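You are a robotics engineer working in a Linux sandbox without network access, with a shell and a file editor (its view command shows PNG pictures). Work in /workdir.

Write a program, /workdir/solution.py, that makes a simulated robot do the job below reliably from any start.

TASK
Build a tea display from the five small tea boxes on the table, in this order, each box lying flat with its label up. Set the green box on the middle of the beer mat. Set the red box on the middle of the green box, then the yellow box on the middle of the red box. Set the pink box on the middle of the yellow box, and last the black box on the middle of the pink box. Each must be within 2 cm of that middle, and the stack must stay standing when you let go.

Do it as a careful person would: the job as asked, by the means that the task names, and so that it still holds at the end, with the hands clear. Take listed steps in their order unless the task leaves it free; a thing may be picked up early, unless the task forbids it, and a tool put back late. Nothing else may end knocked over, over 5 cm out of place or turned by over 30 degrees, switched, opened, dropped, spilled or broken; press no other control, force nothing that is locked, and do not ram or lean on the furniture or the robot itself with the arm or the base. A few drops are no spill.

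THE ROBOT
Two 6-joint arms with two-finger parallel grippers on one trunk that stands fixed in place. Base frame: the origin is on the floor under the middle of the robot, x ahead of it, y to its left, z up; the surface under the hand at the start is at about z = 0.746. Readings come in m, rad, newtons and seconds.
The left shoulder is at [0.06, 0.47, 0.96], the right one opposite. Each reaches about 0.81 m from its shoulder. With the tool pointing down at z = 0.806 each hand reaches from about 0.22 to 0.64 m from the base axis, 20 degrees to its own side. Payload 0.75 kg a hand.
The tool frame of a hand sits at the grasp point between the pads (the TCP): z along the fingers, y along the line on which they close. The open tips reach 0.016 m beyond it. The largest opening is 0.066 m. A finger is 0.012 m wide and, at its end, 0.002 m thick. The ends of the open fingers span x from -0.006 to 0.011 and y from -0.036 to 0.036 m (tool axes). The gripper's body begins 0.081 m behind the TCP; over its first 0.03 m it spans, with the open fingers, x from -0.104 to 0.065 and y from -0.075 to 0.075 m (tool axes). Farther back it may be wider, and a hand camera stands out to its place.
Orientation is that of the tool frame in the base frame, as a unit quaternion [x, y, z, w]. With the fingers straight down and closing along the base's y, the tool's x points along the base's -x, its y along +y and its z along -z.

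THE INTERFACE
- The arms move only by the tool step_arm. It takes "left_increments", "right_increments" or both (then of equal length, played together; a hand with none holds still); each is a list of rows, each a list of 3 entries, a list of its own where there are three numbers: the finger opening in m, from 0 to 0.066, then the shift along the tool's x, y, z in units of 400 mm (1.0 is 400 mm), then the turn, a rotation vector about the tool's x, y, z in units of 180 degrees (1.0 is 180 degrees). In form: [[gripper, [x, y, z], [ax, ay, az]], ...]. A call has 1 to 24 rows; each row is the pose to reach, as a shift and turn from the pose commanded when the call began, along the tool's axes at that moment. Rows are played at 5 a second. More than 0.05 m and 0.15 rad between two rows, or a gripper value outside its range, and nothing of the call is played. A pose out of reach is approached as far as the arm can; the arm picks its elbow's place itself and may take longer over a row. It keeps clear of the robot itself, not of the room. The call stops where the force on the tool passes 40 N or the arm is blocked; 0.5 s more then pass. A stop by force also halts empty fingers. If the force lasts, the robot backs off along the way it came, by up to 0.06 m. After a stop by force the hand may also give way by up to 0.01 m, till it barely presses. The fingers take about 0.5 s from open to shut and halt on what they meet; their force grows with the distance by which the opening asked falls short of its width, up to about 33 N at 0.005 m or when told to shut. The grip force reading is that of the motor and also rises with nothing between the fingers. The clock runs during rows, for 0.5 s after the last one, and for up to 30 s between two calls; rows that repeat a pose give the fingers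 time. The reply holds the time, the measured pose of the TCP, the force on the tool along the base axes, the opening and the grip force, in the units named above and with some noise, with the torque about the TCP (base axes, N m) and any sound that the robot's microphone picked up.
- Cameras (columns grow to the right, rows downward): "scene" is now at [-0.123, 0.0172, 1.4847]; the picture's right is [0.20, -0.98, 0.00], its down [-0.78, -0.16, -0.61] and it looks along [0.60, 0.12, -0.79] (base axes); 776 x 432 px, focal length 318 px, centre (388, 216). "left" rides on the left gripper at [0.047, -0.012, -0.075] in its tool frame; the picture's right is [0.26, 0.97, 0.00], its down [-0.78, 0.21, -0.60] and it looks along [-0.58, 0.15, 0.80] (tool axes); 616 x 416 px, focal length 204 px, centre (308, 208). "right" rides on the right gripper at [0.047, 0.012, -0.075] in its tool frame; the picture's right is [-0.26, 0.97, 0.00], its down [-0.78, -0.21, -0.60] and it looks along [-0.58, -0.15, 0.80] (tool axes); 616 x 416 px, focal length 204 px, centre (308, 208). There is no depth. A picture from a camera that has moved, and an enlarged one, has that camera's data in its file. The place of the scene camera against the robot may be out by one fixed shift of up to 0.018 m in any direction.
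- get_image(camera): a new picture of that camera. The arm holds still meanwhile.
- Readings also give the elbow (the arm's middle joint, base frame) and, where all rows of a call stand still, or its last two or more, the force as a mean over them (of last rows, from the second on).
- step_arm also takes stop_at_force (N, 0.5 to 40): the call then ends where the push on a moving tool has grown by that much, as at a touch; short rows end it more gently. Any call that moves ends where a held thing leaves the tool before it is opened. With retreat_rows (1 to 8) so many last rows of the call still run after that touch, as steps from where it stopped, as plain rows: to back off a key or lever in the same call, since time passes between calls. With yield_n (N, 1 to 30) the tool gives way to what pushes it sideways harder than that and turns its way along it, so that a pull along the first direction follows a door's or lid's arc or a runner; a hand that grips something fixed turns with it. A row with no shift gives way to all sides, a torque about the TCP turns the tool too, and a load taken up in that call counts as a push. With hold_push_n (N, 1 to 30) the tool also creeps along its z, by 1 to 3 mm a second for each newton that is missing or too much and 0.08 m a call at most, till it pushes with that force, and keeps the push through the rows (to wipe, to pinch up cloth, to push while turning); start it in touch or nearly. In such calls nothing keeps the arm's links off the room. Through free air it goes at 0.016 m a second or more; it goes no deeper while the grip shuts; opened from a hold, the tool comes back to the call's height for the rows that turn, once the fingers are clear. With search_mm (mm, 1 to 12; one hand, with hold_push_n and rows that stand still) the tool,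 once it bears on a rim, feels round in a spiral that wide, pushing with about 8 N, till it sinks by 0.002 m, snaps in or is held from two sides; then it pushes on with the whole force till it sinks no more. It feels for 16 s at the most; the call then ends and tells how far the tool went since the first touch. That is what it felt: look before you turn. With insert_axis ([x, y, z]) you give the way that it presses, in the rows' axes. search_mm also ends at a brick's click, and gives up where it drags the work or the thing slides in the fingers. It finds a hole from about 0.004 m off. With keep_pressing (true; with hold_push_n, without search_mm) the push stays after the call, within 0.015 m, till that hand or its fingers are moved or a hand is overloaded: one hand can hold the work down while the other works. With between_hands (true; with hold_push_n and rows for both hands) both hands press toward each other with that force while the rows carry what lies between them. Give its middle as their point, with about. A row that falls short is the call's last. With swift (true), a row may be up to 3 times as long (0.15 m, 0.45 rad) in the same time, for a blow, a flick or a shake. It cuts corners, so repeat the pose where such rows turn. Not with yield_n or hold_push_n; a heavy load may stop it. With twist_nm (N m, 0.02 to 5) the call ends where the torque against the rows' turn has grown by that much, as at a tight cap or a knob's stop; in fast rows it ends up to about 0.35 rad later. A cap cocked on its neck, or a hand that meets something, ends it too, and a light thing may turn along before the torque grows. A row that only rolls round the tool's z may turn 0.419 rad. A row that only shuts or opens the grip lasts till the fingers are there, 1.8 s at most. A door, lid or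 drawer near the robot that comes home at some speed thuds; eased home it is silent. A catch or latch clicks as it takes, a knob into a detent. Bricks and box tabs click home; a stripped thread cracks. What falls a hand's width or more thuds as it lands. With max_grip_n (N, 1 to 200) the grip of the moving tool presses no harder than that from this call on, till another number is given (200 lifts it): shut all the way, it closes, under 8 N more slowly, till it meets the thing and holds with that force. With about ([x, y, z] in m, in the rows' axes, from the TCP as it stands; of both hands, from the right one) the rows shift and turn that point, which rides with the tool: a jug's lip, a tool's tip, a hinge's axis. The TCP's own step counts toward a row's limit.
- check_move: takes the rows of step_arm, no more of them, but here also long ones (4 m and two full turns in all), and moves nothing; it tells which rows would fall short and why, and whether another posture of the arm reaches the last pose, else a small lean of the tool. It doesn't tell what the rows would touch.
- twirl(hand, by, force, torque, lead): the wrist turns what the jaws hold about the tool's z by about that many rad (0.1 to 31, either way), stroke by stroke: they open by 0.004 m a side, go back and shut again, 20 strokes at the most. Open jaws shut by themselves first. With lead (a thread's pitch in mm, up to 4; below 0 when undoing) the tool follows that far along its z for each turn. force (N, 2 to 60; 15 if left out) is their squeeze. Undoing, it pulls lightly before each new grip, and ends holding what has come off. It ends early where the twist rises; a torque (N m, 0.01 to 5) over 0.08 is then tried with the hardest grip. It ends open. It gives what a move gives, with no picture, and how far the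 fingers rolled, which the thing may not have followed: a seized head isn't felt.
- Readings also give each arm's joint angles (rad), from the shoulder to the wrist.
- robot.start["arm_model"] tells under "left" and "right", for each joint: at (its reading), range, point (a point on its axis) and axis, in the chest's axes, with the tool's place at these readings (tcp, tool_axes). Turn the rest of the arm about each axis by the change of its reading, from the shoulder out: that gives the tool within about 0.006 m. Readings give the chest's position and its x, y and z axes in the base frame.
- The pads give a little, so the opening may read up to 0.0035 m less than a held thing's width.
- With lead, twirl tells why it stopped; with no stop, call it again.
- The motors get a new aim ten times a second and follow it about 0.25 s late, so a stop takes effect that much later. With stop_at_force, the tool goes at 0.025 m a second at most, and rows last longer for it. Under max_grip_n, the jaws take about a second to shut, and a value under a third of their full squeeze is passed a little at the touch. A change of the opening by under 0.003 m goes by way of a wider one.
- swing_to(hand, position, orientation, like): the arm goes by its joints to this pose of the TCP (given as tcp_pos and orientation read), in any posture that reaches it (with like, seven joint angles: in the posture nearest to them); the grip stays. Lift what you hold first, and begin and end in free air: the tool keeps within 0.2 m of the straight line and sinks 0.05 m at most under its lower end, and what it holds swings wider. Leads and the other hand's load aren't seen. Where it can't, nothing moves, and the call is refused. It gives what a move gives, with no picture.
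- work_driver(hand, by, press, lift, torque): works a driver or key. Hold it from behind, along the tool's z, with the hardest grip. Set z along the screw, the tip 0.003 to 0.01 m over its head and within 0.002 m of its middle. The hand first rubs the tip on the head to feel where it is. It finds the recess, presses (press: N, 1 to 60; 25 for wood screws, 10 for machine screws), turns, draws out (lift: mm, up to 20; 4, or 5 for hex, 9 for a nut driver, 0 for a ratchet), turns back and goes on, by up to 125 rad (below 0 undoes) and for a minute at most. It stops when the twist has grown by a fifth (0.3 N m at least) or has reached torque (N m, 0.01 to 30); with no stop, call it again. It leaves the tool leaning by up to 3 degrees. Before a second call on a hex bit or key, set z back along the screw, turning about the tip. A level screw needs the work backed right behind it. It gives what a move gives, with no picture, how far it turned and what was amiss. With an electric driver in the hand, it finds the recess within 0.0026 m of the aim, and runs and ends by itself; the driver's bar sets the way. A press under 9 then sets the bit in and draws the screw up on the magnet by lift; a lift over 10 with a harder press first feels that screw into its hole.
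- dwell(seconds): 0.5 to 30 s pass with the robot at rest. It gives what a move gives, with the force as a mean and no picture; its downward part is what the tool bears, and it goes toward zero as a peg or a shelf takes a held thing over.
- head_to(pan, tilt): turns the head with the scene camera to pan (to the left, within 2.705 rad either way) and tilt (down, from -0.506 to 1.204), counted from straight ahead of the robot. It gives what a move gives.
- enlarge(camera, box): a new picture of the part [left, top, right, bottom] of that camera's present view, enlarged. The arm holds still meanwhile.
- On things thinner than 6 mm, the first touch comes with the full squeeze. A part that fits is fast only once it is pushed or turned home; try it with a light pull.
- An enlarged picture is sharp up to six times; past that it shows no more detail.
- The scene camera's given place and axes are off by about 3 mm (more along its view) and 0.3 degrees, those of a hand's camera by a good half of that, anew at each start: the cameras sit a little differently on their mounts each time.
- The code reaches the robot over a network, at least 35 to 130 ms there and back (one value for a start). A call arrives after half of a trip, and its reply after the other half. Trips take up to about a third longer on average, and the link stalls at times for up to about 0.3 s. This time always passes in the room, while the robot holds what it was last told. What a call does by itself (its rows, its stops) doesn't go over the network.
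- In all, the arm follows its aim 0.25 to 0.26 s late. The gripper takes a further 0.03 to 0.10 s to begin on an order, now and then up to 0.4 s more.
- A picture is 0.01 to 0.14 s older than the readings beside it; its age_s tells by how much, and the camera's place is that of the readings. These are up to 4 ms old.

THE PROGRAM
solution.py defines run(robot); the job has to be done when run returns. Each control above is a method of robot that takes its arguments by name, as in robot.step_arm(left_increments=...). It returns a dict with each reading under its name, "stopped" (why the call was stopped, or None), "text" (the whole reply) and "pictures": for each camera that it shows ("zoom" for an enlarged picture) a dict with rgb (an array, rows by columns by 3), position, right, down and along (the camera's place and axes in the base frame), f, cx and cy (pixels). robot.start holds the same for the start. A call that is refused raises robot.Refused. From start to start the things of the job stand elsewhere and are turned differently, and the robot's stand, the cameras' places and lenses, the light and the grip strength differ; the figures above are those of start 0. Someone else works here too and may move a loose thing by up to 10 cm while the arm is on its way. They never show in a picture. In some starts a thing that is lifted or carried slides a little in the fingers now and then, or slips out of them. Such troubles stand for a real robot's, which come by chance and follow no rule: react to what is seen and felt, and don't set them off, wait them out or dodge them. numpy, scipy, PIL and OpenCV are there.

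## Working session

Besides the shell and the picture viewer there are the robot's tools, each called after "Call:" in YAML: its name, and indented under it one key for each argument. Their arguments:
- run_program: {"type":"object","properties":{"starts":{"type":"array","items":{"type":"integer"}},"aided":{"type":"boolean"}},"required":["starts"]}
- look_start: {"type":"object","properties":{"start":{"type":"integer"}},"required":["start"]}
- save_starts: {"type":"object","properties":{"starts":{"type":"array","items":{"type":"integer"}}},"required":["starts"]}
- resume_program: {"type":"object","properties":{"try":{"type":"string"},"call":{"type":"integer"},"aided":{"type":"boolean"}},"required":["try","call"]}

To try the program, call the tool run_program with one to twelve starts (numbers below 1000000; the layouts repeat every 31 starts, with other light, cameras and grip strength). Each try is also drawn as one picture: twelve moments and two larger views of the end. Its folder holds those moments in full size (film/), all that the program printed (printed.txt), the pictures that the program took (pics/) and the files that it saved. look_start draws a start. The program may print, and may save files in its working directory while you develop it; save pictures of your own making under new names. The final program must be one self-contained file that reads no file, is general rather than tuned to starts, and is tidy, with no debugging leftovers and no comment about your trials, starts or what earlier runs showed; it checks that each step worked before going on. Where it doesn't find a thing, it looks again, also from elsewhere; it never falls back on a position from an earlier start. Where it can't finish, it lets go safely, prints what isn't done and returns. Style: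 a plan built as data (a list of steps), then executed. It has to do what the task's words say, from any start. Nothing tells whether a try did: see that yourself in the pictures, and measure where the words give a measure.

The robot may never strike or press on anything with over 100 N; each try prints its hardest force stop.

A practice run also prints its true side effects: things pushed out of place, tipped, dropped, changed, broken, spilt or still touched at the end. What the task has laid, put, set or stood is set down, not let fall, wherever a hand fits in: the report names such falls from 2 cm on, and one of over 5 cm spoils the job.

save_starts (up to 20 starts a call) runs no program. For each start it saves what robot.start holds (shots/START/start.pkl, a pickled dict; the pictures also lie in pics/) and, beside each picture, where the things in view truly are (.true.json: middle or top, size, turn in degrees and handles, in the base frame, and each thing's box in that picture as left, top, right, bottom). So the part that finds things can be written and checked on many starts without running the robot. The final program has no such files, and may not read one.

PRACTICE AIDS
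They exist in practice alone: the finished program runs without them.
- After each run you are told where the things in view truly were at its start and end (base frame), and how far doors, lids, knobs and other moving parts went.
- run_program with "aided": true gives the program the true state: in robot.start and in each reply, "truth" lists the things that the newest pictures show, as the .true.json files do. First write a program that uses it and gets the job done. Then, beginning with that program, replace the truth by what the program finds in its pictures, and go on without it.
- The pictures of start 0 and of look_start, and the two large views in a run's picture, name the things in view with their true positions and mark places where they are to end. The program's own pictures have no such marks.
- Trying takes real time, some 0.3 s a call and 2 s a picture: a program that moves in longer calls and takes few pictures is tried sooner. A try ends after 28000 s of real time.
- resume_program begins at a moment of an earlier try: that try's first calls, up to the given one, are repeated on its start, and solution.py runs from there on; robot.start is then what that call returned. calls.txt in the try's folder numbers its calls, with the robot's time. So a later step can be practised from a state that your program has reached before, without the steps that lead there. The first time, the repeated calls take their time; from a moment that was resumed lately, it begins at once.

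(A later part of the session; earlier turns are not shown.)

```bash
cd /workdir; python3 -c "
import pickle, numpy as np, json, glob
for i in range(40):
    try: s=pickle.load(open(f'shots/{i}/start.pkl','rb'))
    except: continue
    th={}
    for c in ['scene','left','right']:
        for t in json.load(open(f'shots/{i}/pics/000_{c}.true.json'))['things']: th[t['name']]=t
    print(i, s['left_tcp_pos'], s['right_tcp_pos'], s['head pan, tilt'], s['chest position'], s['pictures']['scene']['f'],s['pictures']['scene']['position'], s['pictures']['left']['f'], s['pictures']['right']['f'])
    for n,t in sorted(th.items()): print('    ',n,t['centre'],t['size'],t['yaw'],t['tilt'],t['foot_top_z'])
"
```

```text
0 [0.3472, 0.0698, 0.9906] [0.3465, -0.3081, 0.972] [0.201, 0.915] [0.0001, -0.0, 0.9598] 317.8 [-0.123   0.0172  1.4847] 204.0 204.0
     beer mat [0.623, -0.12, 0.747] [0.095, 0.095, 0.003] -24.0 0 [0.746, 0.749]
     black tea packet [0.402, -0.079, 0.76] [0.06, 0.07, 0.028] -164.0 0 [0.746, 0.774]
     jasmine packet [0.52, 0.077, 0.76] [0.06, 0.07, 0.028] -130.0 0 [0.746, 0.774]
     linden packet [0.515, -0.282, 0.76] [0.06, 0.07, 0.028] -31.0 0 [0.746, 0.774]
     mint packet [0.621, -0.241, 0.76] [0.06, 0.07, 0.028] 29.0 0 [0.746, 0.774]
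     rooibos packet [0.499, -0.085, 0.76] [0.06, 0.07, 0.028] -122.0 0 [0.746, 0.774]
1 [0.4335, 0.3028, 0.9654] [0.4516, -0.7182, 0.9042] [0.159, 0.813] [0.0002, -0.0, 0.9599] 336.6 [-0.1157  0.0145  1.4938] 204.0 204.0
     beer mat [0.464, 0.193, 0.747] [0.095, 0.095, 0.003] -87.0 0 [0.746, 0.749]
     black tea packet [0.326, 0.091, 0.76] [0.06, 0.07, 0.028] -63.0 0 [0.746, 0.774]
     jasmine packet [0.345, 0.243, 0.76] [0.06, 0.07, 0.028] 52.0 0 [0.746, 0.774]
     linden packet [0.456, -0.064, 0.76] [0.06, 0.07, 0.028] 173.0 0 [0.746, 0.774]
     mint packet [0.618, -0.085, 0.76] [0.06, 0.07, 0.028] 86.0 0 [0.746, 0.774]
     rooibos packet [0.589, 0.205, 0.76] [0.06, 0.07, 0.028] 22.0 0 [0.746, 0.774]
     table menu [0.82, 0.294, 0.816] [0.1, 0.06, 0.14] -90.0 0 [0.746, 0.886]
2 [0.3424, 0.088, 1.0002] [0.2885, -0.7486, 0.9393] [0.269, 0.867] [0.0001, 0.0001, 0.9601] 295.4 [-0.1212  0.0236  1.4889] 204.0 204.0
     beer mat [0.597, -0.052, 0.747] [0.095, 0.095, 0.003] 63.0 0 [0.746, 0.749]
     black tea packet [0.399, -0.058, 0.76] [0.06, 0.07, 0.028] 171.0 0 [0.746, 0.774]
     jasmine packet [0.379, 0.071, 0.76] [0.06, 0.07, 0.028] -26.0 0 [0.746, 0.774]
     linden packet [0.429, -0.169, 0.76] [0.06, 0.07, 0.028] -49.0 0 [0.746, 0.774]
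     mint packet [0.643, -0.263, 0.76] [0.06, 0.07, 0.028] -147.0 0 [0.746, 0.774]
     rooibos packet [0.596, 0.069, 0.76] [0.06, 0.07, 0.028] -160.0 0 [0.746, 0.774]
3 [0.3969, 0.1325, 0.9617] [0.3689, -0.1964, 1.0389] [0.098, 0.969] [-0.0, -0.0001, 0.96] 294.3 [-0.1256  0.0079  1.4801] 204.0 204.0
     beer mat [0.525, -0.021, 0.747] [0.095, 0.095, 0.003] -63.0 0 [0.746, 0.749]
     black tea packet [0.318, 0.057, 0.76] [0.06, 0.07, 0.028] 23.0 0 [0.746, 0.774]
     jasmine packet [0.407, 0.224, 0.76] [0.06, 0.07, 0.028] 121.0 0 [0.746, 0.774]
     linden packet [0.388, -0.157, 0.76] [0.06, 0.07, 0.028] -109.0 0 [0.746, 0.774]
     mint packet [0.516, -0.306, 0.76] [0.06, 0.07, 0.028] -152.0 0 [0.746, 0.774]
     rooibos packet [0.653, 0.175, 0.76] [0.06, 0.07, 0.028] -173.0 0 [0.746, 0.774]
     table menu [0.786, 0.09, 0.816] [0.1, 0.06, 0.14] -90.0 0 [0.746, 0.886]
4 [0.4465, 0.3954, 1.0124] [0.2894, 0.0031, 0.9226] [0.223, 0.953] [-0.0001, -0.0002, 0.9601] 297.8 [-0.126   0.0183  1.4815] 204.0 204.0
     beer mat [0.398, 0.218, 0.747] [0.095, 0.095, 0.003] -1.0 0 [0.746, 0.749]
     black tea packet [0.266, 0.216, 0.76] [0.06, 0.07, 0.028] -27.0 0 [0.746, 0.774]
     jasmine packet [0.354, 0.362, 0.76] [0.06, 0.07, 0.028] 58.0 0 [0.746, 0.774]
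     linden packet [0.354, -0.078, 0.76] [0.06, 0.07, 0.028] 45.0 0 [0.746, 0.774]
     mint packet [0.586, 0.091, 0.76] [0.06, 0.07, 0.028] -83.0 0 [0.746, 0.774]
     rooibos packet [0.544, 0.347, 0.76] [0.06, 0.07, 0.028] 83.0 0 [0.746, 0.774]
     table menu [0.77, 0.276, 0.816] [0.1, 0.06, 0.14] -90.0 0 [0.746, 0.886]
5 [0.384, 0.1647, 0.9561] [0.38, -0.1735, 0.961] [0.208, 1.011] [0.0, -0.0, 0.9601] 280.6 [-0.1302  0.0162  1.4767] 204.0 204.0
     beer mat [0.649, 0.095, 0.747] [0.095, 0.095, 0.003] 177.0 0 [0.746, 0.749]
     black tea packet [0.401, 0.034, 0.76] [0.06, 0.07, 0.028] -38.0 0 [0.746, 0.774]
     jasmine packet [0.464, 0.192, 0.76] [0.06, 0.07, 0.028] 97.0 0 [0.746, 0.774]
     linden packet [0.431, -0.232, 0.76] [0.06, 0.07, 0.028] 158.0 0 [0.746, 0.774]
     mint packet [0.639, -0.126, 0.76] [0.06, 0.07, 0.028] -165.0 0 [0.746, 0.774]
     rooibos packet [0.649, 0.205, 0.76] [0.06, 0.07, 0.028] -46.0 0 [0.746, 0.774]
6 [0.3582, 0.2149, 1.031] [0.3654, -0.6665, 1.0144] [0.36, 0.993] [-0.0, 0.0002, 0.9599] 296.9 [-0.1321  0.0281  1.4783] 204.0 204.0
     beer mat [0.63, 0.083, 0.747] [0.095, 0.095, 0.003] 160.0 0 [0.746, 0.749]
     black tea packet [0.352, 0.119, 0.76] [0.06, 0.07, 0.028] 125.0 0 [0.746, 0.774]
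     jasmine packet [0.445, 0.302, 0.76] [0.06, 0.07, 0.028] 122.0 0 [0.746, 0.774]
     linden packet [0.339, -0.094, 0.76] [0.06, 0.07, 0.028] -155.0 0 [0.746, 0.774]
     mint packet [0.637, -0.11, 0.76] [0.06, 0.07, 0.028] -174.0 0 [0.746, 0.774]
     rooibos packet [0.652, 0.255, 0.76] [0.06, 0.07, 0.028] 108.0 0 [0.746, 0.774]
7 [0.3812, 0.1715, 0.9631] [0.3657, -0.2027, 1.0183] [0.063, 0.927] [-0.0002, -0.0001, 0.9601] 286.1 [-0.1224  0.0052  1.4836] 204.0 204.0
     beer mat [0.571, 0.027, 0.747] [0.095, 0.095, 0.003] 8.0 0 [0.746, 0.749]
     black tea packet [0.374, 0.043, 0.76] [0.06, 0.07, 0.028] -11.0 0 [0.746, 0.774]
     jasmine packet [0.377, 0.176, 0.76] [0.06, 0.07, 0.028] -130.0 0 [0.746, 0.774]
     linden packet [0.502, -0.116, 0.76] [0.06, 0.07, 0.028] 129.0 0 [0.746, 0.774]
     mint packet [0.567, -0.279, 0.76] [0.06, 0.07, 0.028] 107.0 0 [0.746, 0.774]
     rooibos packet [0.669, 0.135, 0.76] [0.06, 0.07, 0.028] -94.0 0 [0.746, 0.774]
8 [0.3537, -0.0139, 0.9558] [0.409, -0.4365, 0.9919] [-0.278, 0.864] [-0.0001, -0.0001, 0.96] 306.1 [-0.1213 -0.0245  1.4891] 204.0 204.0
     beer mat [0.295, -0.353, 0.747] [0.095, 0.095, 0.003] -45.0 0 [0.746, 0.749]
     black tea packet [0.3, -0.17, 0.76] [0.06, 0.07, 0.028] -171.0 0 [0.746, 0.774]
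     jasmine packet [0.413, 0.031, 0.76] [0.06, 0.07, 0.028] -105.0 0 [0.746, 0.774]
     linden packet [0.244, -0.254, 0.76] [0.06, 0.07, 0.028] -38.0 0 [0.746, 0.774]
     mint packet [0.414, -0.438, 0.76] [0.06, 0.07, 0.028] -31.0 0 [0.746, 0.774]
     pepper pot [0.564, -0.482, 0.785] [0.042, 0.042, 0.078] 45.0 0 [0.746, 0.824]
     rooibos packet [0.601, -0.113, 0.76] [0.06, 0.07, 0.028] -130.0 0 [0.746, 0.774]
     salt cellar [0.6, -0.447, 0.785] [0.042, 0.042, 0.078] 45.0 0 [0.746, 0.824]
     table menu [0.67, -0.348, 0.816] [0.1, 0.06, 0.14] -135.0 0 [0.746, 0.886]
9 [0.3138, 0.3658, 1.0097] [0.2893, 0.0029, 0.9234] [0.391, 0.946] [-0.0, -0.0, 0.9602] 319.3 [-0.1298  0.0318  1.482 ] 204.0 204.0
     beer mat [0.467, 0.163, 0.747] [0.095, 0.095, 0.003] 60.0 0 [0.746, 0.749]
     black tea packet [0.256, 0.216, 0.76] [0.06, 0.07, 0.028] 51.0 0 [0.746, 0.774]
     jasmine packet [0.428, 0.372, 0.76] [0.06, 0.07, 0.028] 86.0 0 [0.746, 0.774]
     linden packet [0.359, -0.04, 0.76] [0.06, 0.07, 0.028] 32.0 0 [0.746, 0.774]
     mint packet [0.591, 0.084, 0.76] [0.06, 0.07, 0.028] -91.0 0 [0.746, 0.774]
     rooibos packet [0.613, 0.311, 0.76] [0.06, 0.07, 0.028] 154.0 0 [0.746, 0.774]
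10 [0.3946, 0.363, 1.0058] [0.3899, -0.6144, 0.9128] [0.346, 0.838] [0.0, -0.0001, 0.96] 279.6 [-0.1216  0.0308  1.4915] 204.0 204.0
     beer mat [0.628, 0.166, 0.747] [0.095, 0.095, 0.003] 88.0 0 [0.746, 0.749]
     black tea packet [0.258, 0.217, 0.76] [0.06, 0.07, 0.028] -96.0 0 [0.746, 0.774]
     jasmine packet [0.486, 0.313, 0.76] [0.06, 0.07, 0.028] -161.0 0 [0.746, 0.774]
     linden packet [0.422, 0.112, 0.76] [0.06, 0.07, 0.028] 92.0 0 [0.746, 0.774]
     mint packet [0.583, -0.031, 0.76] [0.06, 0.07, 0.028] 61.0 0 [0.746, 0.774]
     rooibos packet [0.691, 0.332, 0.76] [0.06, 0.07, 0.028] -2.0 0 [0.746, 0.774]
11 [0.3867, 0.3193, 1.0126] [0.401, -0.117, 0.9662] [0.48, 0.813] [0.0001, 0.0002, 0.9601] 263.4 [-0.125   0.0427  1.4938] 204.0 204.0
     beer mat [0.602, 0.081, 0.747] [0.095, 0.095, 0.003] 67.0 0 [0.746, 0.749]
     black tea packet [0.358, 0.02, 0.76] [0.06, 0.07, 0.028] 23.0 0 [0.746, 0.774]
     jasmine packet [0.369, 0.22, 0.76] [0.06, 0.07, 0.028] -78.0 0 [0.746, 0.774]
     linden packet [0.521, -0.047, 0.76] [0.06, 0.07, 0.028] 126.0 0 [0.746, 0.774]
     mint packet [0.637, -0.085, 0.76] [0.06, 0.07, 0.028] 99.0 0 [0.746, 0.774]
     rooibos packet [0.631, 0.385, 0.76] [0.06, 0.07, 0.028] -172.0 0 [0.746, 0.774]
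12 [0.4077, 0.2895, 1.019] [0.4518, -0.7148, 0.9162] [-0.213, 0.791] [-0.0, -0.0, 0.96] 312.8 [-0.1154 -0.0199  1.4958] 204.0 204.0
     beer mat [0.629, 0.125, 0.747] [0.095, 0.095, 0.003] -24.0 0 [0.746, 0.749]
     black tea packet [0.395, 0.051, 0.76] [0.06, 0.07, 0.028] 54.0 0 [0.746, 0.774]
     jasmine packet [0.332, 0.249, 0.76] [0.06, 0.07, 0.028] 42.0 0 [0.746, 0.774]
     linden packet [0.405, -0.05, 0.76] [0.06, 0.07, 0.028] -6.0 0 [0.746, 0.774]
     mint packet [0.604, -0.06, 0.76] [0.06, 0.07, 0.028] 57.0 0 [0.746, 0.774]
     rooibos packet [0.469, 0.221, 0.76] [0.06, 0.07, 0.028] 111.0 0 [0.746, 0.774]
     table menu [0.77, 0.274, 0.816] [0.1, 0.06, 0.14] -90.0 0 [0.746, 0.886]
13 [0.3932, 0.1431, 0.9769] [0.3707, -0.1933, 0.9832] [-0.01, 0.92] [0.0, 0.0, 0.9597] 274.9 [-1.2160e-01 -9.0000e-04  1.4843e+00] 204.0 204.0
     beer mat [0.448, 0.125, 0.747] [0.095, 0.095, 0.003] 2.0 0 [0.746, 0.749]
     black tea packet [0.372, -0.047, 0.76] [0.06, 0.07, 0.028] 21.0 0 [0.746, 0.774]
     jasmine packet [0.466, 0.247, 0.76] [0.06, 0.07, 0.028] 105.0 0 [0.746, 0.774]
     linden packet [0.449, -0.289, 0.76] [0.06, 0.07, 0.028] 86.0 0 [0.746, 0.774]
     mint packet [0.636, -0.086, 0.76] [0.06, 0.07, 0.028] -66.0 0 [0.746, 0.774]
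     rooibos packet [0.591, 0.058, 0.76] [0.06, 0.07, 0.028] 143.0 0 [0.746, 0.774]
     table menu [0.79, 0.14, 0.816] [0.1, 0.06, 0.14] -90.0 0 [0.746, 0.886]
14 [0.3469, 0.2337, 1.0137] [0.3744, -0.6517, 1.0116] [-0.03, 1.037] [-0.0, -0.0001, 0.9601] 328.5 [-0.1305 -0.0022  1.4748] 204.0 204.0
     beer mat [0.583, 0.142, 0.747] [0.095, 0.095, 0.003] -69.0 0 [0.746, 0.749]
     black tea packet [0.454, 0.096, 0.76] [0.06, 0.07, 0.028] 50.0 0 [0.746, 0.774]
     jasmine packet [0.34, 0.222, 0.76] [0.06, 0.07, 0.028] 42.0 0 [0.746, 0.774]
     linden packet [0.354, -0.022, 0.76] [0.06, 0.07, 0.028] 39.0 0 [0.746, 0.774]
     mint packet [0.554, -0.011, 0.76] [0.06, 0.07, 0.028] -140.0 0 [0.746, 0.774]
     rooibos packet [0.66, 0.242, 0.76] [0.06, 0.07, 0.028] 5.0 0 [0.746, 0.774]
15 [0.3438, 0.2376, 1.0066] [0.3466, -0.0724, 0.9935] [-0.14, 1.121] [0.0001, 0.0001, 0.9601] 308.8 [-0.1382 -0.0097  1.4687] 204.0 204.0
     beer mat [0.385, 0.12, 0.747] [0.095, 0.095, 0.003] 77.0 0 [0.746, 0.749]
     black tea packet [0.265, 0.131, 0.76] [0.06, 0.07, 0.028] -139.0 0 [0.746, 0.774]
     jasmine packet [0.328, 0.355, 0.76] [0.06, 0.07, 0.028] -138.0 0 [0.746, 0.774]
     linden packet [0.436, -0.113, 0.76] [0.06, 0.07, 0.028] -175.0 0 [0.746, 0.774]
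     mint packet [0.542, -0.009, 0.76] [0.06, 0.07, 0.028] 114.0 0 [0.746, 0.774]
     pepper pot [0.703, 0.07, 0.785] [0.042, 0.042, 0.078] 90.0 0 [0.746, 0.824]
     rooibos packet [0.519, 0.155, 0.76] [0.06, 0.07, 0.028] 44.0 0 [0.746, 0.774]
     salt cellar [0.703, 0.12, 0.785] [0.042, 0.042, 0.078] 90.0 0 [0.746, 0.824]
     table menu [0.683, 0.24, 0.816] [0.1, 0.06, 0.14] -90.0 0 [0.746, 0.886]
16 [0.3335, 0.1187, 0.9834] [0.3226, -0.7189, 0.962] [-0.178, 0.846] [0.0, 0.0, 0.9601] 348.1 [-0.1181 -0.016   1.4907] 204.0 204.0
     beer mat [0.555, -0.008, 0.747] [0.095, 0.095, 0.003] 96.0 0 [0.746, 0.749]
     black tea packet [0.386, -0.021, 0.76] [0.06, 0.07, 0.028] 166.0 0 [0.746, 0.774]
     jasmine packet [0.528, 0.097, 0.76] [0.06, 0.07, 0.028] -80.0 0 [0.746, 0.774]
     linden packet [0.369, -0.128, 0.76] [0.06, 0.07, 0.028] -5.0 0 [0.746, 0.774]
     mint packet [0.651, -0.184, 0.76] [0.06, 0.07, 0.028] -5.0 0 [0.746, 0.774]
     rooibos packet [0.591, 0.203, 0.76] [0.06, 0.07, 0.028] 105.0 0 [0.746, 0.774]
17 [0.3464, 0.2353, 1.0357] [0.3341, -0.1163, 1.0375] [0.417, 0.785] [0.0001, 0.0001, 0.96] 263.1 [-0.121   0.0382  1.4964] 204.0 204.0
     beer mat [0.496, 0.05, 0.747] [0.095, 0.095, 0.003] -24.0 0 [0.746, 0.749]
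     black tea packet [0.635, 0.062, 0.76] [0.06, 0.07, 0.028] 166.0 0 [0.746, 0.774]
     jasmine packet [0.657, -0.176, 0.76] [0.06, 0.07, 0.028] -143.0 0 [0.746, 0.774]
     linden packet [0.749, 0.327, 0.76] [0.06, 0.07, 0.028] 111.0 0 [0.746, 0.774]
     mint packet [0.527, 0.279, 0.76] [0.06, 0.07, 0.028] 0.0 0 [0.746, 0.774]
     pepper pot [0.289, 0.08, 0.785] [0.042, 0.042, 0.078] -90.0 0 [0.746, 0.824]
     rooibos packet [0.454, -0.075, 0.76] [0.06, 0.07, 0.028] 150.0 0 [0.746, 0.774]
     salt cellar [0.289, 0.03, 0.785] [0.042, 0.042, 0.078] -90.0 0 [0.746, 0.824]
     table menu [0.309, -0.09, 0.816] [0.1, 0.06, 0.14] 90.0 0 [0.746, 0.886]
18 [0.3731, 0.1893, 0.9846] [0.4469, -0.7275, 0.9143] [-0.059, 0.939] [-0.0001, 0.0002, 0.9601] 260.9 [-0.1231 -0.0049  1.4827] 204.0 204.0
     beer mat [0.596, 0.058, 0.747] [0.095, 0.095, 0.003] -89.0 0 [0.746, 0.749]
     black tea packet [0.317, 0.157, 0.76] [0.06, 0.07, 0.028] -29.0 0 [0.746, 0.774]
     jasmine packet [0.365, 0.268, 0.76] [0.06, 0.07, 0.028] 88.0 0 [0.746, 0.774]
     linden packet [0.471, -0.075, 0.76] [0.06, 0.07, 0.028] -50.0 0 [0.746, 0.774]
     mint packet [0.654, -0.115, 0.76] [0.06, 0.07, 0.028] 65.0 0 [0.746, 0.774]
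     rooibos packet [0.553, 0.222, 0.76] [0.06, 0.07, 0.028] 72.0 0 [0.746, 0.774]
19 [0.3274, 0.1355, 0.9962] [0.423, -0.2703, 0.9495] [0.192, 0.806] [-0.0, 0.0001, 0.96] 352.1 [-0.116   0.0178  1.4943] 204.0 204.0
     beer mat [0.564, -0.058, 0.747] [0.095, 0.095, 0.003] 119.0 0 [0.746, 0.749]
     black tea packet [0.42, -0.017, 0.76] [0.06, 0.07, 0.028] 130.0 0 [0.746, 0.774]
     jasmine packet [0.34, 0.117, 0.76] [0.06, 0.07, 0.028] 72.0 0 [0.746, 0.774]
     linden packet [0.394, -0.198, 0.76] [0.06, 0.07, 0.028] -66.0 0 [0.746, 0.774]
     mint packet [0.511, -0.202, 0.76] [0.06, 0.07, 0.028] -149.0 0 [0.746, 0.774]
     rooibos packet [0.486, 0.172, 0.76] [0.06, 0.07, 0.028] -78.0 0 [0.746, 0.774]
20 [0.3264, 0.1383, 1.0311] [0.3107, -0.7304, 0.9644] [0.049, 1.086] [0.0001, -0.0, 0.9598] 259.3 [-0.1346  0.0035  1.4711] 204.0 204.0
     beer mat [0.555, -0.025, 0.747] [0.095, 0.095, 0.003] 163.0 0 [0.746, 0.749]
     black tea packet [0.333, -0.002, 0.76] [0.06, 0.07, 0.028] 49.0 0 [0.746, 0.774]
     jasmine packet [0.367, 0.196, 0.76] [0.06, 0.07, 0.028] -7.0 0 [0.746, 0.774]
     linden packet [0.392, -0.19, 0.76] [0.06, 0.07, 0.028] -115.0 0 [0.746, 0.774]
     mint packet [0.703, -0.263, 0.76] [0.06, 0.07, 0.028] 3.0 0 [0.746, 0.774]
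     rooibos packet [0.505, 0.131, 0.76] [0.06, 0.07, 0.028] -149.0 0 [0.746, 0.774]
21 [0.345, 0.2373, 1.0394] [0.3609, -0.6702, 0.9532] [-0.215, 0.852] [-0.0, 0.0001, 0.9602] 295.7 [-0.1191 -0.0192  1.4902] 204.0 204.0
     beer mat [0.6, 0.116, 0.747] [0.095, 0.095, 0.003] -179.0 0 [0.746, 0.749]
     black tea packet [0.326, 0.098, 0.76] [0.06, 0.07, 0.028] -127.0 0 [0.746, 0.774]
     jasmine packet [0.437, 0.153, 0.76] [0.06, 0.07, 0.028] 171.0 0 [0.746, 0.774]
     linden packet [0.465, 0.053, 0.76] [0.06, 0.07, 0.028] -54.0 0 [0.746, 0.774]
     mint packet [0.584, -0.164, 0.76] [0.06, 0.07, 0.028] -102.0 0 [0.746, 0.774]
     rooibos packet [0.51, 0.25, 0.76] [0.06, 0.07, 0.028] -16.0 0 [0.746, 0.774]
22 [0.3791, 0.2541, 0.9552] [0.4529, -0.7163, 0.905] [0.131, 0.723] [0.0, 0.0001, 0.96] 340.4 [-0.1103  0.0128  1.5023] 204.0 204.0
     beer mat [0.638, 0.077, 0.747] [0.095, 0.095, 0.003] -113.0 0 [0.746, 0.749]
     black tea packet [0.38, 0.132, 0.76] [0.06, 0.07, 0.028] 101.0 0 [0.746, 0.774]
     jasmine packet [0.363, 0.293, 0.76] [0.06, 0.07, 0.028] -176.0 0 [0.746, 0.774]
     linden packet [0.421, -0.157, 0.76] [0.06, 0.07, 0.028] -14.0 0 [0.746, 0.774]
     mint packet [0.547, -0.062, 0.76] [0.06, 0.07, 0.028] -152.0 0 [0.746, 0.774]
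     rooibos packet [0.609, 0.287, 0.76] [0.06, 0.07, 0.028] -158.0 0 [0.746, 0.774]
23 [0.2896, 0.0163, 1.0533] [0.3767, -0.3222, 1.0015] [-0.422, 0.92] [-0.0001, 0.0001, 0.9599] 332.2 [-0.1292 -0.035   1.4843] 204.0 204.0
     beer mat [0.6, -0.038, 0.747] [0.095, 0.095, 0.003] -155.0 0 [0.746, 0.749]
     black tea packet [0.431, -0.179, 0.76] [0.06, 0.07, 0.028] 89.0 0 [0.746, 0.774]
     jasmine packet [0.436, -0.089, 0.76] [0.06, 0.07, 0.028] -24.0 0 [0.746, 0.774]
     linden packet [0.489, -0.318, 0.76] [0.06, 0.07, 0.028] 56.0 0 [0.746, 0.774]
     mint packet [0.694, -0.282, 0.76] [0.06, 0.07, 0.028] 86.0 0 [0.746, 0.774]
     rooibos packet [0.557, 0.095, 0.76] [0.06, 0.07, 0.028] -26.0 0 [0.746, 0.774]
24 [0.3989, 0.2943, 1.0502] [0.3748, -0.6463, 0.9457] [0.482, 1.049] [-0.0001, -0.0002, 0.9601] 281.7 [-0.1401  0.035   1.4738] 204.0 204.0
     beer mat [0.594, 0.129, 0.747] [0.095, 0.095, 0.003] -171.0 0 [0.746, 0.749]
     black tea packet [0.419, 0.108, 0.76] [0.06, 0.07, 0.028] 109.0 0 [0.746, 0.774]
     jasmine packet [0.449, 0.312, 0.76] [0.06, 0.07, 0.028] -76.0 0 [0.746, 0.774]
     linden packet [0.347, -0.024, 0.76] [0.06, 0.07, 0.028] 91.0 0 [0.746, 0.774]
     mint packet [0.555, -0.042, 0.76] [0.06, 0.07, 0.028] -90.0 0 [0.746, 0.774]
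     rooibos packet [0.657, 0.247, 0.76] [0.06, 0.07, 0.028] 25.0 0 [0.746, 0.774]
25 [0.4646, 0.25, 0.9516] [0.3591, -0.6742, 0.985] [0.318, 1.014] [-0.0001, 0.0001, 0.9602] 328.7 [-0.1326  0.0245  1.4765] 204.0 204.0
     beer mat [0.604, 0.101, 0.747] [0.095, 0.095, 0.003] -40.0 0 [0.746, 0.749]
     black tea packet [0.332, 0.13, 0.76] [0.06, 0.07, 0.028] 119.0 0 [0.746, 0.774]
     jasmine packet [0.444, 0.127, 0.76] [0.06, 0.07, 0.028] 105.0 0 [0.746, 0.774]
     linden packet [0.385, -0.128, 0.76] [0.06, 0.07, 0.028] 5.0 0 [0.746, 0.774]
     mint packet [0.64, -0.1, 0.76] [0.06, 0.07, 0.028] 23.0 0 [0.746, 0.774]
     pepper pot [0.84, 0.075, 0.785] [0.042, 0.042, 0.078] 90.0 0 [0.746, 0.824]
     rooibos packet [0.475, 0.348, 0.76] [0.06, 0.07, 0.028] -82.0 0 [0.746, 0.774]
     salt cellar [0.84, 0.125, 0.785] [0.042, 0.042, 0.078] 90.0 0 [0.746, 0.824]
     table menu [0.82, 0.245, 0.816] [0.1, 0.06, 0.14] -90.0 0 [0.746, 0.886]
26 [0.3356, 0.1134, 1.0269] [0.3283, -0.7127, 0.9716] [-0.202, 0.939] [0.0, -0.0, 0.9599] 354.2 [-0.1248 -0.017   1.4826] 204.0 204.0
     beer mat [0.495, -0.015, 0.747] [0.095, 0.095, 0.003] -121.0 0 [0.746, 0.749]
     black tea packet [0.327, 0.033, 0.76] [0.06, 0.07, 0.028] 16.0 0 [0.746, 0.774]
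     jasmine packet [0.516, 0.23, 0.76] [0.06, 0.07, 0.028] -93.0 0 [0.746, 0.774]
     linden packet [0.372, -0.132, 0.76] [0.06, 0.07, 0.028] 53.0 0 [0.746, 0.774]
     mint packet [0.69, -0.203, 0.76] [0.06, 0.07, 0.028] -139.0 0 [0.746, 0.774]
     rooibos packet [0.491, 0.125, 0.76] [0.06, 0.07, 0.028] 48.0 0 [0.746, 0.774]
27 [0.4549, 0.3858, 0.9834] [0.3527, -0.0309, 1.0123] [0.332, 0.899] [-0.0, -0.0001, 0.9599] 350.3 [-0.125   0.0282  1.486 ] 204.0 204.0
     beer mat [0.509, 0.194, 0.747] [0.095, 0.095, 0.003] -147.0 0 [0.746, 0.749]
     black tea packet [0.251, 0.053, 0.76] [0.06, 0.07, 0.028] 74.0 0 [0.746, 0.774]
     jasmine packet [0.263, 0.303, 0.76] [0.06, 0.07, 0.028] 3.0 0 [0.746, 0.774]
     linden packet [0.395, -0.151, 0.76] [0.06, 0.07, 0.028] 20.0 0 [0.746, 0.774]
     mint packet [0.491, -0.001, 0.76] [0.06, 0.07, 0.028] 114.0 0 [0.746, 0.774]
     pepper pot [0.716, 0.07, 0.785] [0.042, 0.042, 0.078] 90.0 0 [0.746, 0.824]
     rooibos packet [0.545, 0.313, 0.76] [0.06, 0.07, 0.028] -91.0 0 [0.746, 0.774]
     salt cellar [0.716, 0.12, 0.785] [0.042, 0.042, 0.078] 90.0 0 [0.746, 0.824]
     table menu [0.696, 0.24, 0.816] [0.1, 0.06, 0.14] -90.0 0 [0.746, 0.886]
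28 [0.3637, 0.2061, 0.9524] [0.3486, -0.6888, 0.9844] [0.056, 0.838] [0.0001, -0.0001, 0.9599] 344.3 [-0.1163  0.005   1.4915] 204.0 204.0
     beer mat [0.504, -0.014, 0.747] [0.095, 0.095, 0.003] 63.0 0 [0.746, 0.749]
     black tea packet [0.336, 0.153, 0.76] [0.06, 0.07, 0.028] -84.0 0 [0.746, 0.774]
     jasmine packet [0.351, 0.247, 0.76] [0.06, 0.07, 0.028] -148.0 0 [0.746, 0.774]
     linden packet [0.362, -0.103, 0.76] [0.06, 0.07, 0.028] 143.0 0 [0.746, 0.774]
     mint packet [0.672, -0.147, 0.76] [0.06, 0.07, 0.028] 143.0 0 [0.746, 0.774]
     rooibos packet [0.646, 0.176, 0.76] [0.06, 0.07, 0.028] 31.0 0 [0.746, 0.774]
29 [0.3843, 0.1641, 0.9577] [0.3965, -0.131, 0.9479] [0.319, 0.935] [-0.0001, -0.0001, 0.9602] 319.1 [-0.127   0.0264  1.4829] 204.0 204.0
     beer mat [0.605, 0.101, 0.747] [0.095, 0.095, 0.003] -102.0 0 [0.746, 0.749]
     black tea packet [0.364, -0.031, 0.76] [0.06, 0.07, 0.028] 74.0 0 [0.746, 0.774]
     jasmine packet [0.45, 0.292, 0.76] [0.06, 0.07, 0.028] 142.0 0 [0.746, 0.774]
     linden packet [0.384, -0.12, 0.76] [0.06, 0.07, 0.028] -179.0 0 [0.746, 0.774]
     mint packet [0.489, -0.215, 0.76] [0.06, 0.07, 0.028] -13.0 0 [0.746, 0.774]
     rooibos packet [0.609, 0.241, 0.76] [0.06, 0.07, 0.028] 88.0 0 [0.746, 0.774]
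     table menu [0.794, 0.14, 0.816] [0.1, 0.06, 0.14] -90.0 0 [0.746, 0.886]
30 [0.2888, 0.0236, 1.0509] [0.3538, -0.3286, 0.9832] [-0.297, 0.84] [-0.0, -0.0001, 0.9601] 284.6 [-0.1202 -0.0266  1.4913] 204.0 204.0
     beer mat [0.48, -0.15, 0.747] [0.095, 0.095, 0.003] 90.0 0 [0.746, 0.749]
     black tea packet [0.391, -0.193, 0.76] [0.06, 0.07, 0.028] 21.0 0 [0.746, 0.774]
     jasmine packet [0.391, 0.057, 0.76] [0.06, 0.07, 0.028] -175.0 0 [0.746, 0.774]
     linden packet [0.252, -0.294, 0.76] [0.06, 0.07, 0.028] -162.0 0 [0.746, 0.774]
     mint packet [0.503, -0.261, 0.76] [0.06, 0.07, 0.028] -11.0 0 [0.746, 0.774]
     rooibos packet [0.578, -0.051, 0.76] [0.06, 0.07, 0.028] -166.0 0 [0.746, 0.774]
31 [0.4113, 0.0758, 0.9516] [0.3717, -0.2784, 1.0019] [-0.119, 0.766] [-0.0001, 0.0, 0.9598] 301.2 [-0.1126 -0.0112  1.4981] 204.0 204.0
     beer mat [0.623, -0.12, 0.747] [0.095, 0.095, 0.003] -24.0 0 [0.746, 0.749]
     black tea packet [0.402, -0.079, 0.76] [0.06, 0.07, 0.028] -164.0 0 [0.746, 0.774]
     jasmine packet [0.52, 0.077, 0.76] [0.06, 0.07, 0.028] -130.0 0 [0.746, 0.774]
     linden packet [0.515, -0.282, 0.76] [0.06, 0.07, 0.028] -31.0 0 [0.746, 0.774]
     mint packet [0.621, -0.241, 0.76] [0.06, 0.07, 0.028] 29.0 0 [0.746, 0.774]
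     rooibos packet [0.499, -0.085, 0.76] [0.06, 0.07, 0.028] -122.0 0 [0.746, 0.774]
     table menu [0.77, 0.003, 0.816] [0.1, 0.06, 0.14] -90.0 0 [0.746, 0.886]
32 [0.4733, 0.289, 0.9591] [0.3663, -0.664, 1.0006] [0.428, 0.89] [-0.0001, 0.0, 0.96] 329.8 [-0.1275  0.0362  1.4867] 204.0 204.0
     beer mat [0.464, 0.193, 0.747] [0.095, 0.095, 0.003] -87.0 0 [0.746, 0.749]
     black tea packet [0.326, 0.091, 0.76] [0.06, 0.07, 0.028] -63.0 0 [0.746, 0.774]
     jasmine packet [0.345, 0.243, 0.76] [0.06, 0.07, 0.028] 52.0 0 [0.746, 0.774]
     linden packet [0.456, -0.064, 0.76] [0.06, 0.07, 0.028] 173.0 0 [0.746, 0.774]
     mint packet [0.618, -0.085, 0.76] [0.06, 0.07, 0.028] 86.0 0 [0.746, 0.774]
     pepper pot [0.84, 0.124, 0.785] [0.042, 0.042, 0.078] 90.0 0 [0.746, 0.824]
     rooibos packet [0.589, 0.205, 0.76] [0.06, 0.07, 0.028] 22.0 0 [0.746, 0.774]
     salt cellar [0.84, 0.174, 0.785] [0.042, 0.042, 0.078] 90.0 0 [0.746, 0.824]
     table menu [0.82, 0.294, 0.816] [0.1, 0.06, 0.14] -90.0 0 [0.746, 0.886]
33 [0.3454, 0.0777, 1.0262] [0.4485, -0.3303, 0.9963] [-0.302, 0.819] [-0.0, 0.0, 0.9599] 315.5 [-0.119  -0.0274  1.4933] 204.0 204.0
     beer mat [0.597, -0.052, 0.747] [0.095, 0.095, 0.003] 63.0 0 [0.746, 0.749]
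     black tea packet [0.399, -0.058, 0.76] [0.06, 0.07, 0.028] 171.0 0 [0.746, 0.774]
     jasmine packet [0.379, 0.071, 0.76] [0.06, 0.07, 0.028] -26.0 0 [0.746, 0.774]
     linden packet [0.429, -0.169, 0.76] [0.06, 0.07, 0.028] -49.0 0 [0.746, 0.774]
     mint packet [0.643, -0.263, 0.76] [0.06, 0.07, 0.028] -147.0 0 [0.746, 0.774]
     rooibos packet [0.596, 0.069, 0.76] [0.06, 0.07, 0.028] -160.0 0 [0.746, 0.774]
34 [0.3712, 0.1933, 1.0176] [0.3707, -0.1918, 0.97] [-0.002, 0.768] [0.0, 0.0001, 0.9601] 335.1 [-1.1200e-01 -2.0000e-04  1.4979e+00] 204.0 204.0
     beer mat [0.525, -0.021, 0.747] [0.095, 0.095, 0.003] -63.0 0 [0.746, 0.749]
     black tea packet [0.318, 0.057, 0.76] [0.06, 0.07, 0.028] 23.0 0 [0.746, 0.774]
     jasmine packet [0.407, 0.224, 0.76] [0.06, 0.07, 0.028] 121.0 0 [0.746, 0.774]
     linden packet [0.388, -0.157, 0.76] [0.06, 0.07, 0.028] -109.0 0 [0.746, 0.774]
     mint packet [0.516, -0.306, 0.76] [0.06, 0.07, 0.028] -152.0 0 [0.746, 0.774]
     rooibos packet [0.653, 0.175, 0.76] [0.06, 0.07, 0.028] -173.0 0 [0.746, 0.774]
35 [0.3544, 0.4324, 0.9916] [0.2901, -0.0139, 1.0445] [0.271, 0.74] [0.0002, 0.0, 0.9602] 283.3 [-0.1139  0.0259  1.5007] 204.0 204.0
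     beer mat [0.398, 0.218, 0.747] [0.095, 0.095, 0.003] -1.0 0 [0.746, 0.749]
     black tea packet [0.266, 0.216, 0.76] [0.06, 0.07, 0.028] -27.0 0 [0.746, 0.774]
     jasmine packet [0.354, 0.362, 0.76] [0.06, 0.07, 0.028] 58.0 0 [0.746, 0.774]
     linden packet [0.354, -0.078, 0.76] [0.06, 0.07, 0.028] 45.0 0 [0.746, 0.774]
     mint packet [0.586, 0.091, 0.76] [0.06, 0.07, 0.028] -83.0 0 [0.746, 0.774]
     rooibos packet [0.544, 0.347, 0.76] [0.06, 0.07, 0.028] 83.0 0 [0.746, 0.774]
36 [0.3877, 0.1562, 0.9515] [0.3182, -0.1553, 1.0501] [0.175, 0.75] [-0.0002, -0.0001, 0.9602] 322.4 [-0.1124  0.0168  1.4997] 204.0 204.0
     beer mat [0.649, 0.095, 0.747] [0.095, 0.095, 0.003] 177.0 0 [0.746, 0.749]
     black tea packet [0.401, 0.034, 0.76] [0.06, 0.07, 0.028] -38.0 0 [0.746, 0.774]
     jasmine packet [0.464, 0.192, 0.76] [0.06, 0.07, 0.028] 97.0 0 [0.746, 0.774]
     linden packet [0.431, -0.232, 0.76] [0.06, 0.07, 0.028] 158.0 0 [0.746, 0.774]
     mint packet [0.639, -0.126, 0.76] [0.06, 0.07, 0.028] -165.0 0 [0.746, 0.774]
     rooibos packet [0.649, 0.205, 0.76] [0.06, 0.07, 0.028] -46.0 0 [0.746, 0.774]
37 [0.4486, 0.2355, 0.9514] [0.4491, -0.7207, 0.9221] [-0.005, 1.002] [0.0001, 0.0, 0.9601] 320.5 [-1.2790e-01 -5.0000e-04  1.4774e+00] 204.0 204.0
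     beer mat [0.63, 0.083, 0.747] [0.095, 0.095, 0.003] 160.0 0 [0.746, 0.749]
     black tea packet [0.352, 0.119, 0.76] [0.06, 0.07, 0.028] 125.0 0 [0.746, 0.774]
     jasmine packet [0.445, 0.302, 0.76] [0.06, 0.07, 0.028] 122.0 0 [0.746, 0.774]
     linden packet [0.339, -0.094, 0.76] [0.06, 0.07, 0.028] -155.0 0 [0.746, 0.774]
     mint packet [0.637, -0.11, 0.76] [0.06, 0.07, 0.028] -174.0 0 [0.746, 0.774]
     rooibos packet [0.652, 0.255, 0.76] [0.06, 0.07, 0.028] 108.0 0 [0.746, 0.774]
     salt cellar [0.84, 0.142, 0.785] [0.042, 0.042, 0.078] 90.0 0 [0.746, 0.824]
     table menu [0.82, 0.262, 0.816] [0.1, 0.06, 0.14] -90.0 0 [0.746, 0.886]
38 [0.3879, 0.1563, 0.9671] [0.3354, -0.1124, 1.0257] [-0.166, 0.909] [0.0001, -0.0, 0.9599] 260.5 [-0.1221 -0.0142  1.4851] 204.0 204.0
     beer mat [0.571, 0.027, 0.747] [0.095, 0.095, 0.003] 8.0 0 [0.746, 0.749]
     black tea packet [0.374, 0.043, 0.76] [0.06, 0.07, 0.028] -11.0 0 [0.746, 0.774]
     jasmine packet [0.377, 0.176, 0.76] [0.06, 0.07, 0.028] -130.0 0 [0.746, 0.774]
     linden packet [0.502, -0.116, 0.76] [0.06, 0.07, 0.028] 129.0 0 [0.746, 0.774]
     mint packet [0.567, -0.279, 0.76] [0.06, 0.07, 0.028] 107.0 0 [0.746, 0.774]
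     rooibos packet [0.669, 0.135, 0.76] [0.06, 0.07, 0.028] -94.0 0 [0.746, 0.774]
39 [0.2885, -0.0239, 0.9498] [0.3925, -0.4257, 1.04] [-0.412, 0.92] [0.0, 0.0001, 0.9601] 285.3 [-0.1287 -0.0341  1.4843] 204.0 204.0
     beer mat [0.295, -0.353, 0.747] [0.095, 0.095, 0.003] -45.0 0 [0.746, 0.749]
     black tea packet [0.3, -0.17, 0.76] [0.06, 0.07, 0.028] -171.0 0 [0.746, 0.774]
     jasmine packet [0.413, 0.031, 0.76] [0.06, 0.07, 0.028] -105.0 0 [0.746, 0.774]
     linden packet [0.244, -0.254, 0.76] [0.06, 0.07, 0.028] -38.0 0 [0.746, 0.774]
     mint packet [0.414, -0.438, 0.76] [0.06, 0.07, 0.028] -31.0 0 [0.746, 0.774]
     pepper pot [0.564, -0.482, 0.785] [0.042, 0.042, 0.078] 45.0 0 [0.746, 0.824]
     rooibos packet [0.601, -0.113, 0.76] [0.06, 0.07, 0.028] -130.0 0 [0.746, 0.774]
     salt cellar [0.6, -0.447, 0.785] [0.042, 0.042, 0.078] 45.0 0 [0.746, 0.824]
     table menu [0.67, -0.348, 0.816] [0.1, 0.06, 0.14] -135.0 0 [0.746, 0.886]
```

```bash
cd /workdir; mkdir -p dev; cat > dev/montage.py <<'E'
import sys, pickle, numpy as np, cv2
def m(ids,cam,out,cols=2,scale=1):
    ims=[]
    for i in ids:
        s=pickle.load(open(f'shots/{i}/start.pkl','rb'))
        im=s['pictures'][cam]['rgb'][:,:,::-1].copy()
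        cv2.putText(im,str(i),(5,25),0,0.9,(0,255,255),2)
        ims.append(im)
    while len(ims)%cols: ims.append(ims[0]*0)
    M=np.vstack([np.hstack(ims[i:i+cols]) for i in range(0,len(ims),cols)])
    cv2.imwrite(out,cv2.resize(M,None,fx=scale,fy=scale,interpolation=cv2.INTER_AREA))
m([1,2,3,4,5,8],'scene','dev/m1.png')
m([9,10,11,15,17,20],'scene','dev/m2.png')
E
python3 dev/montage.py
```

```text
(no output)
```

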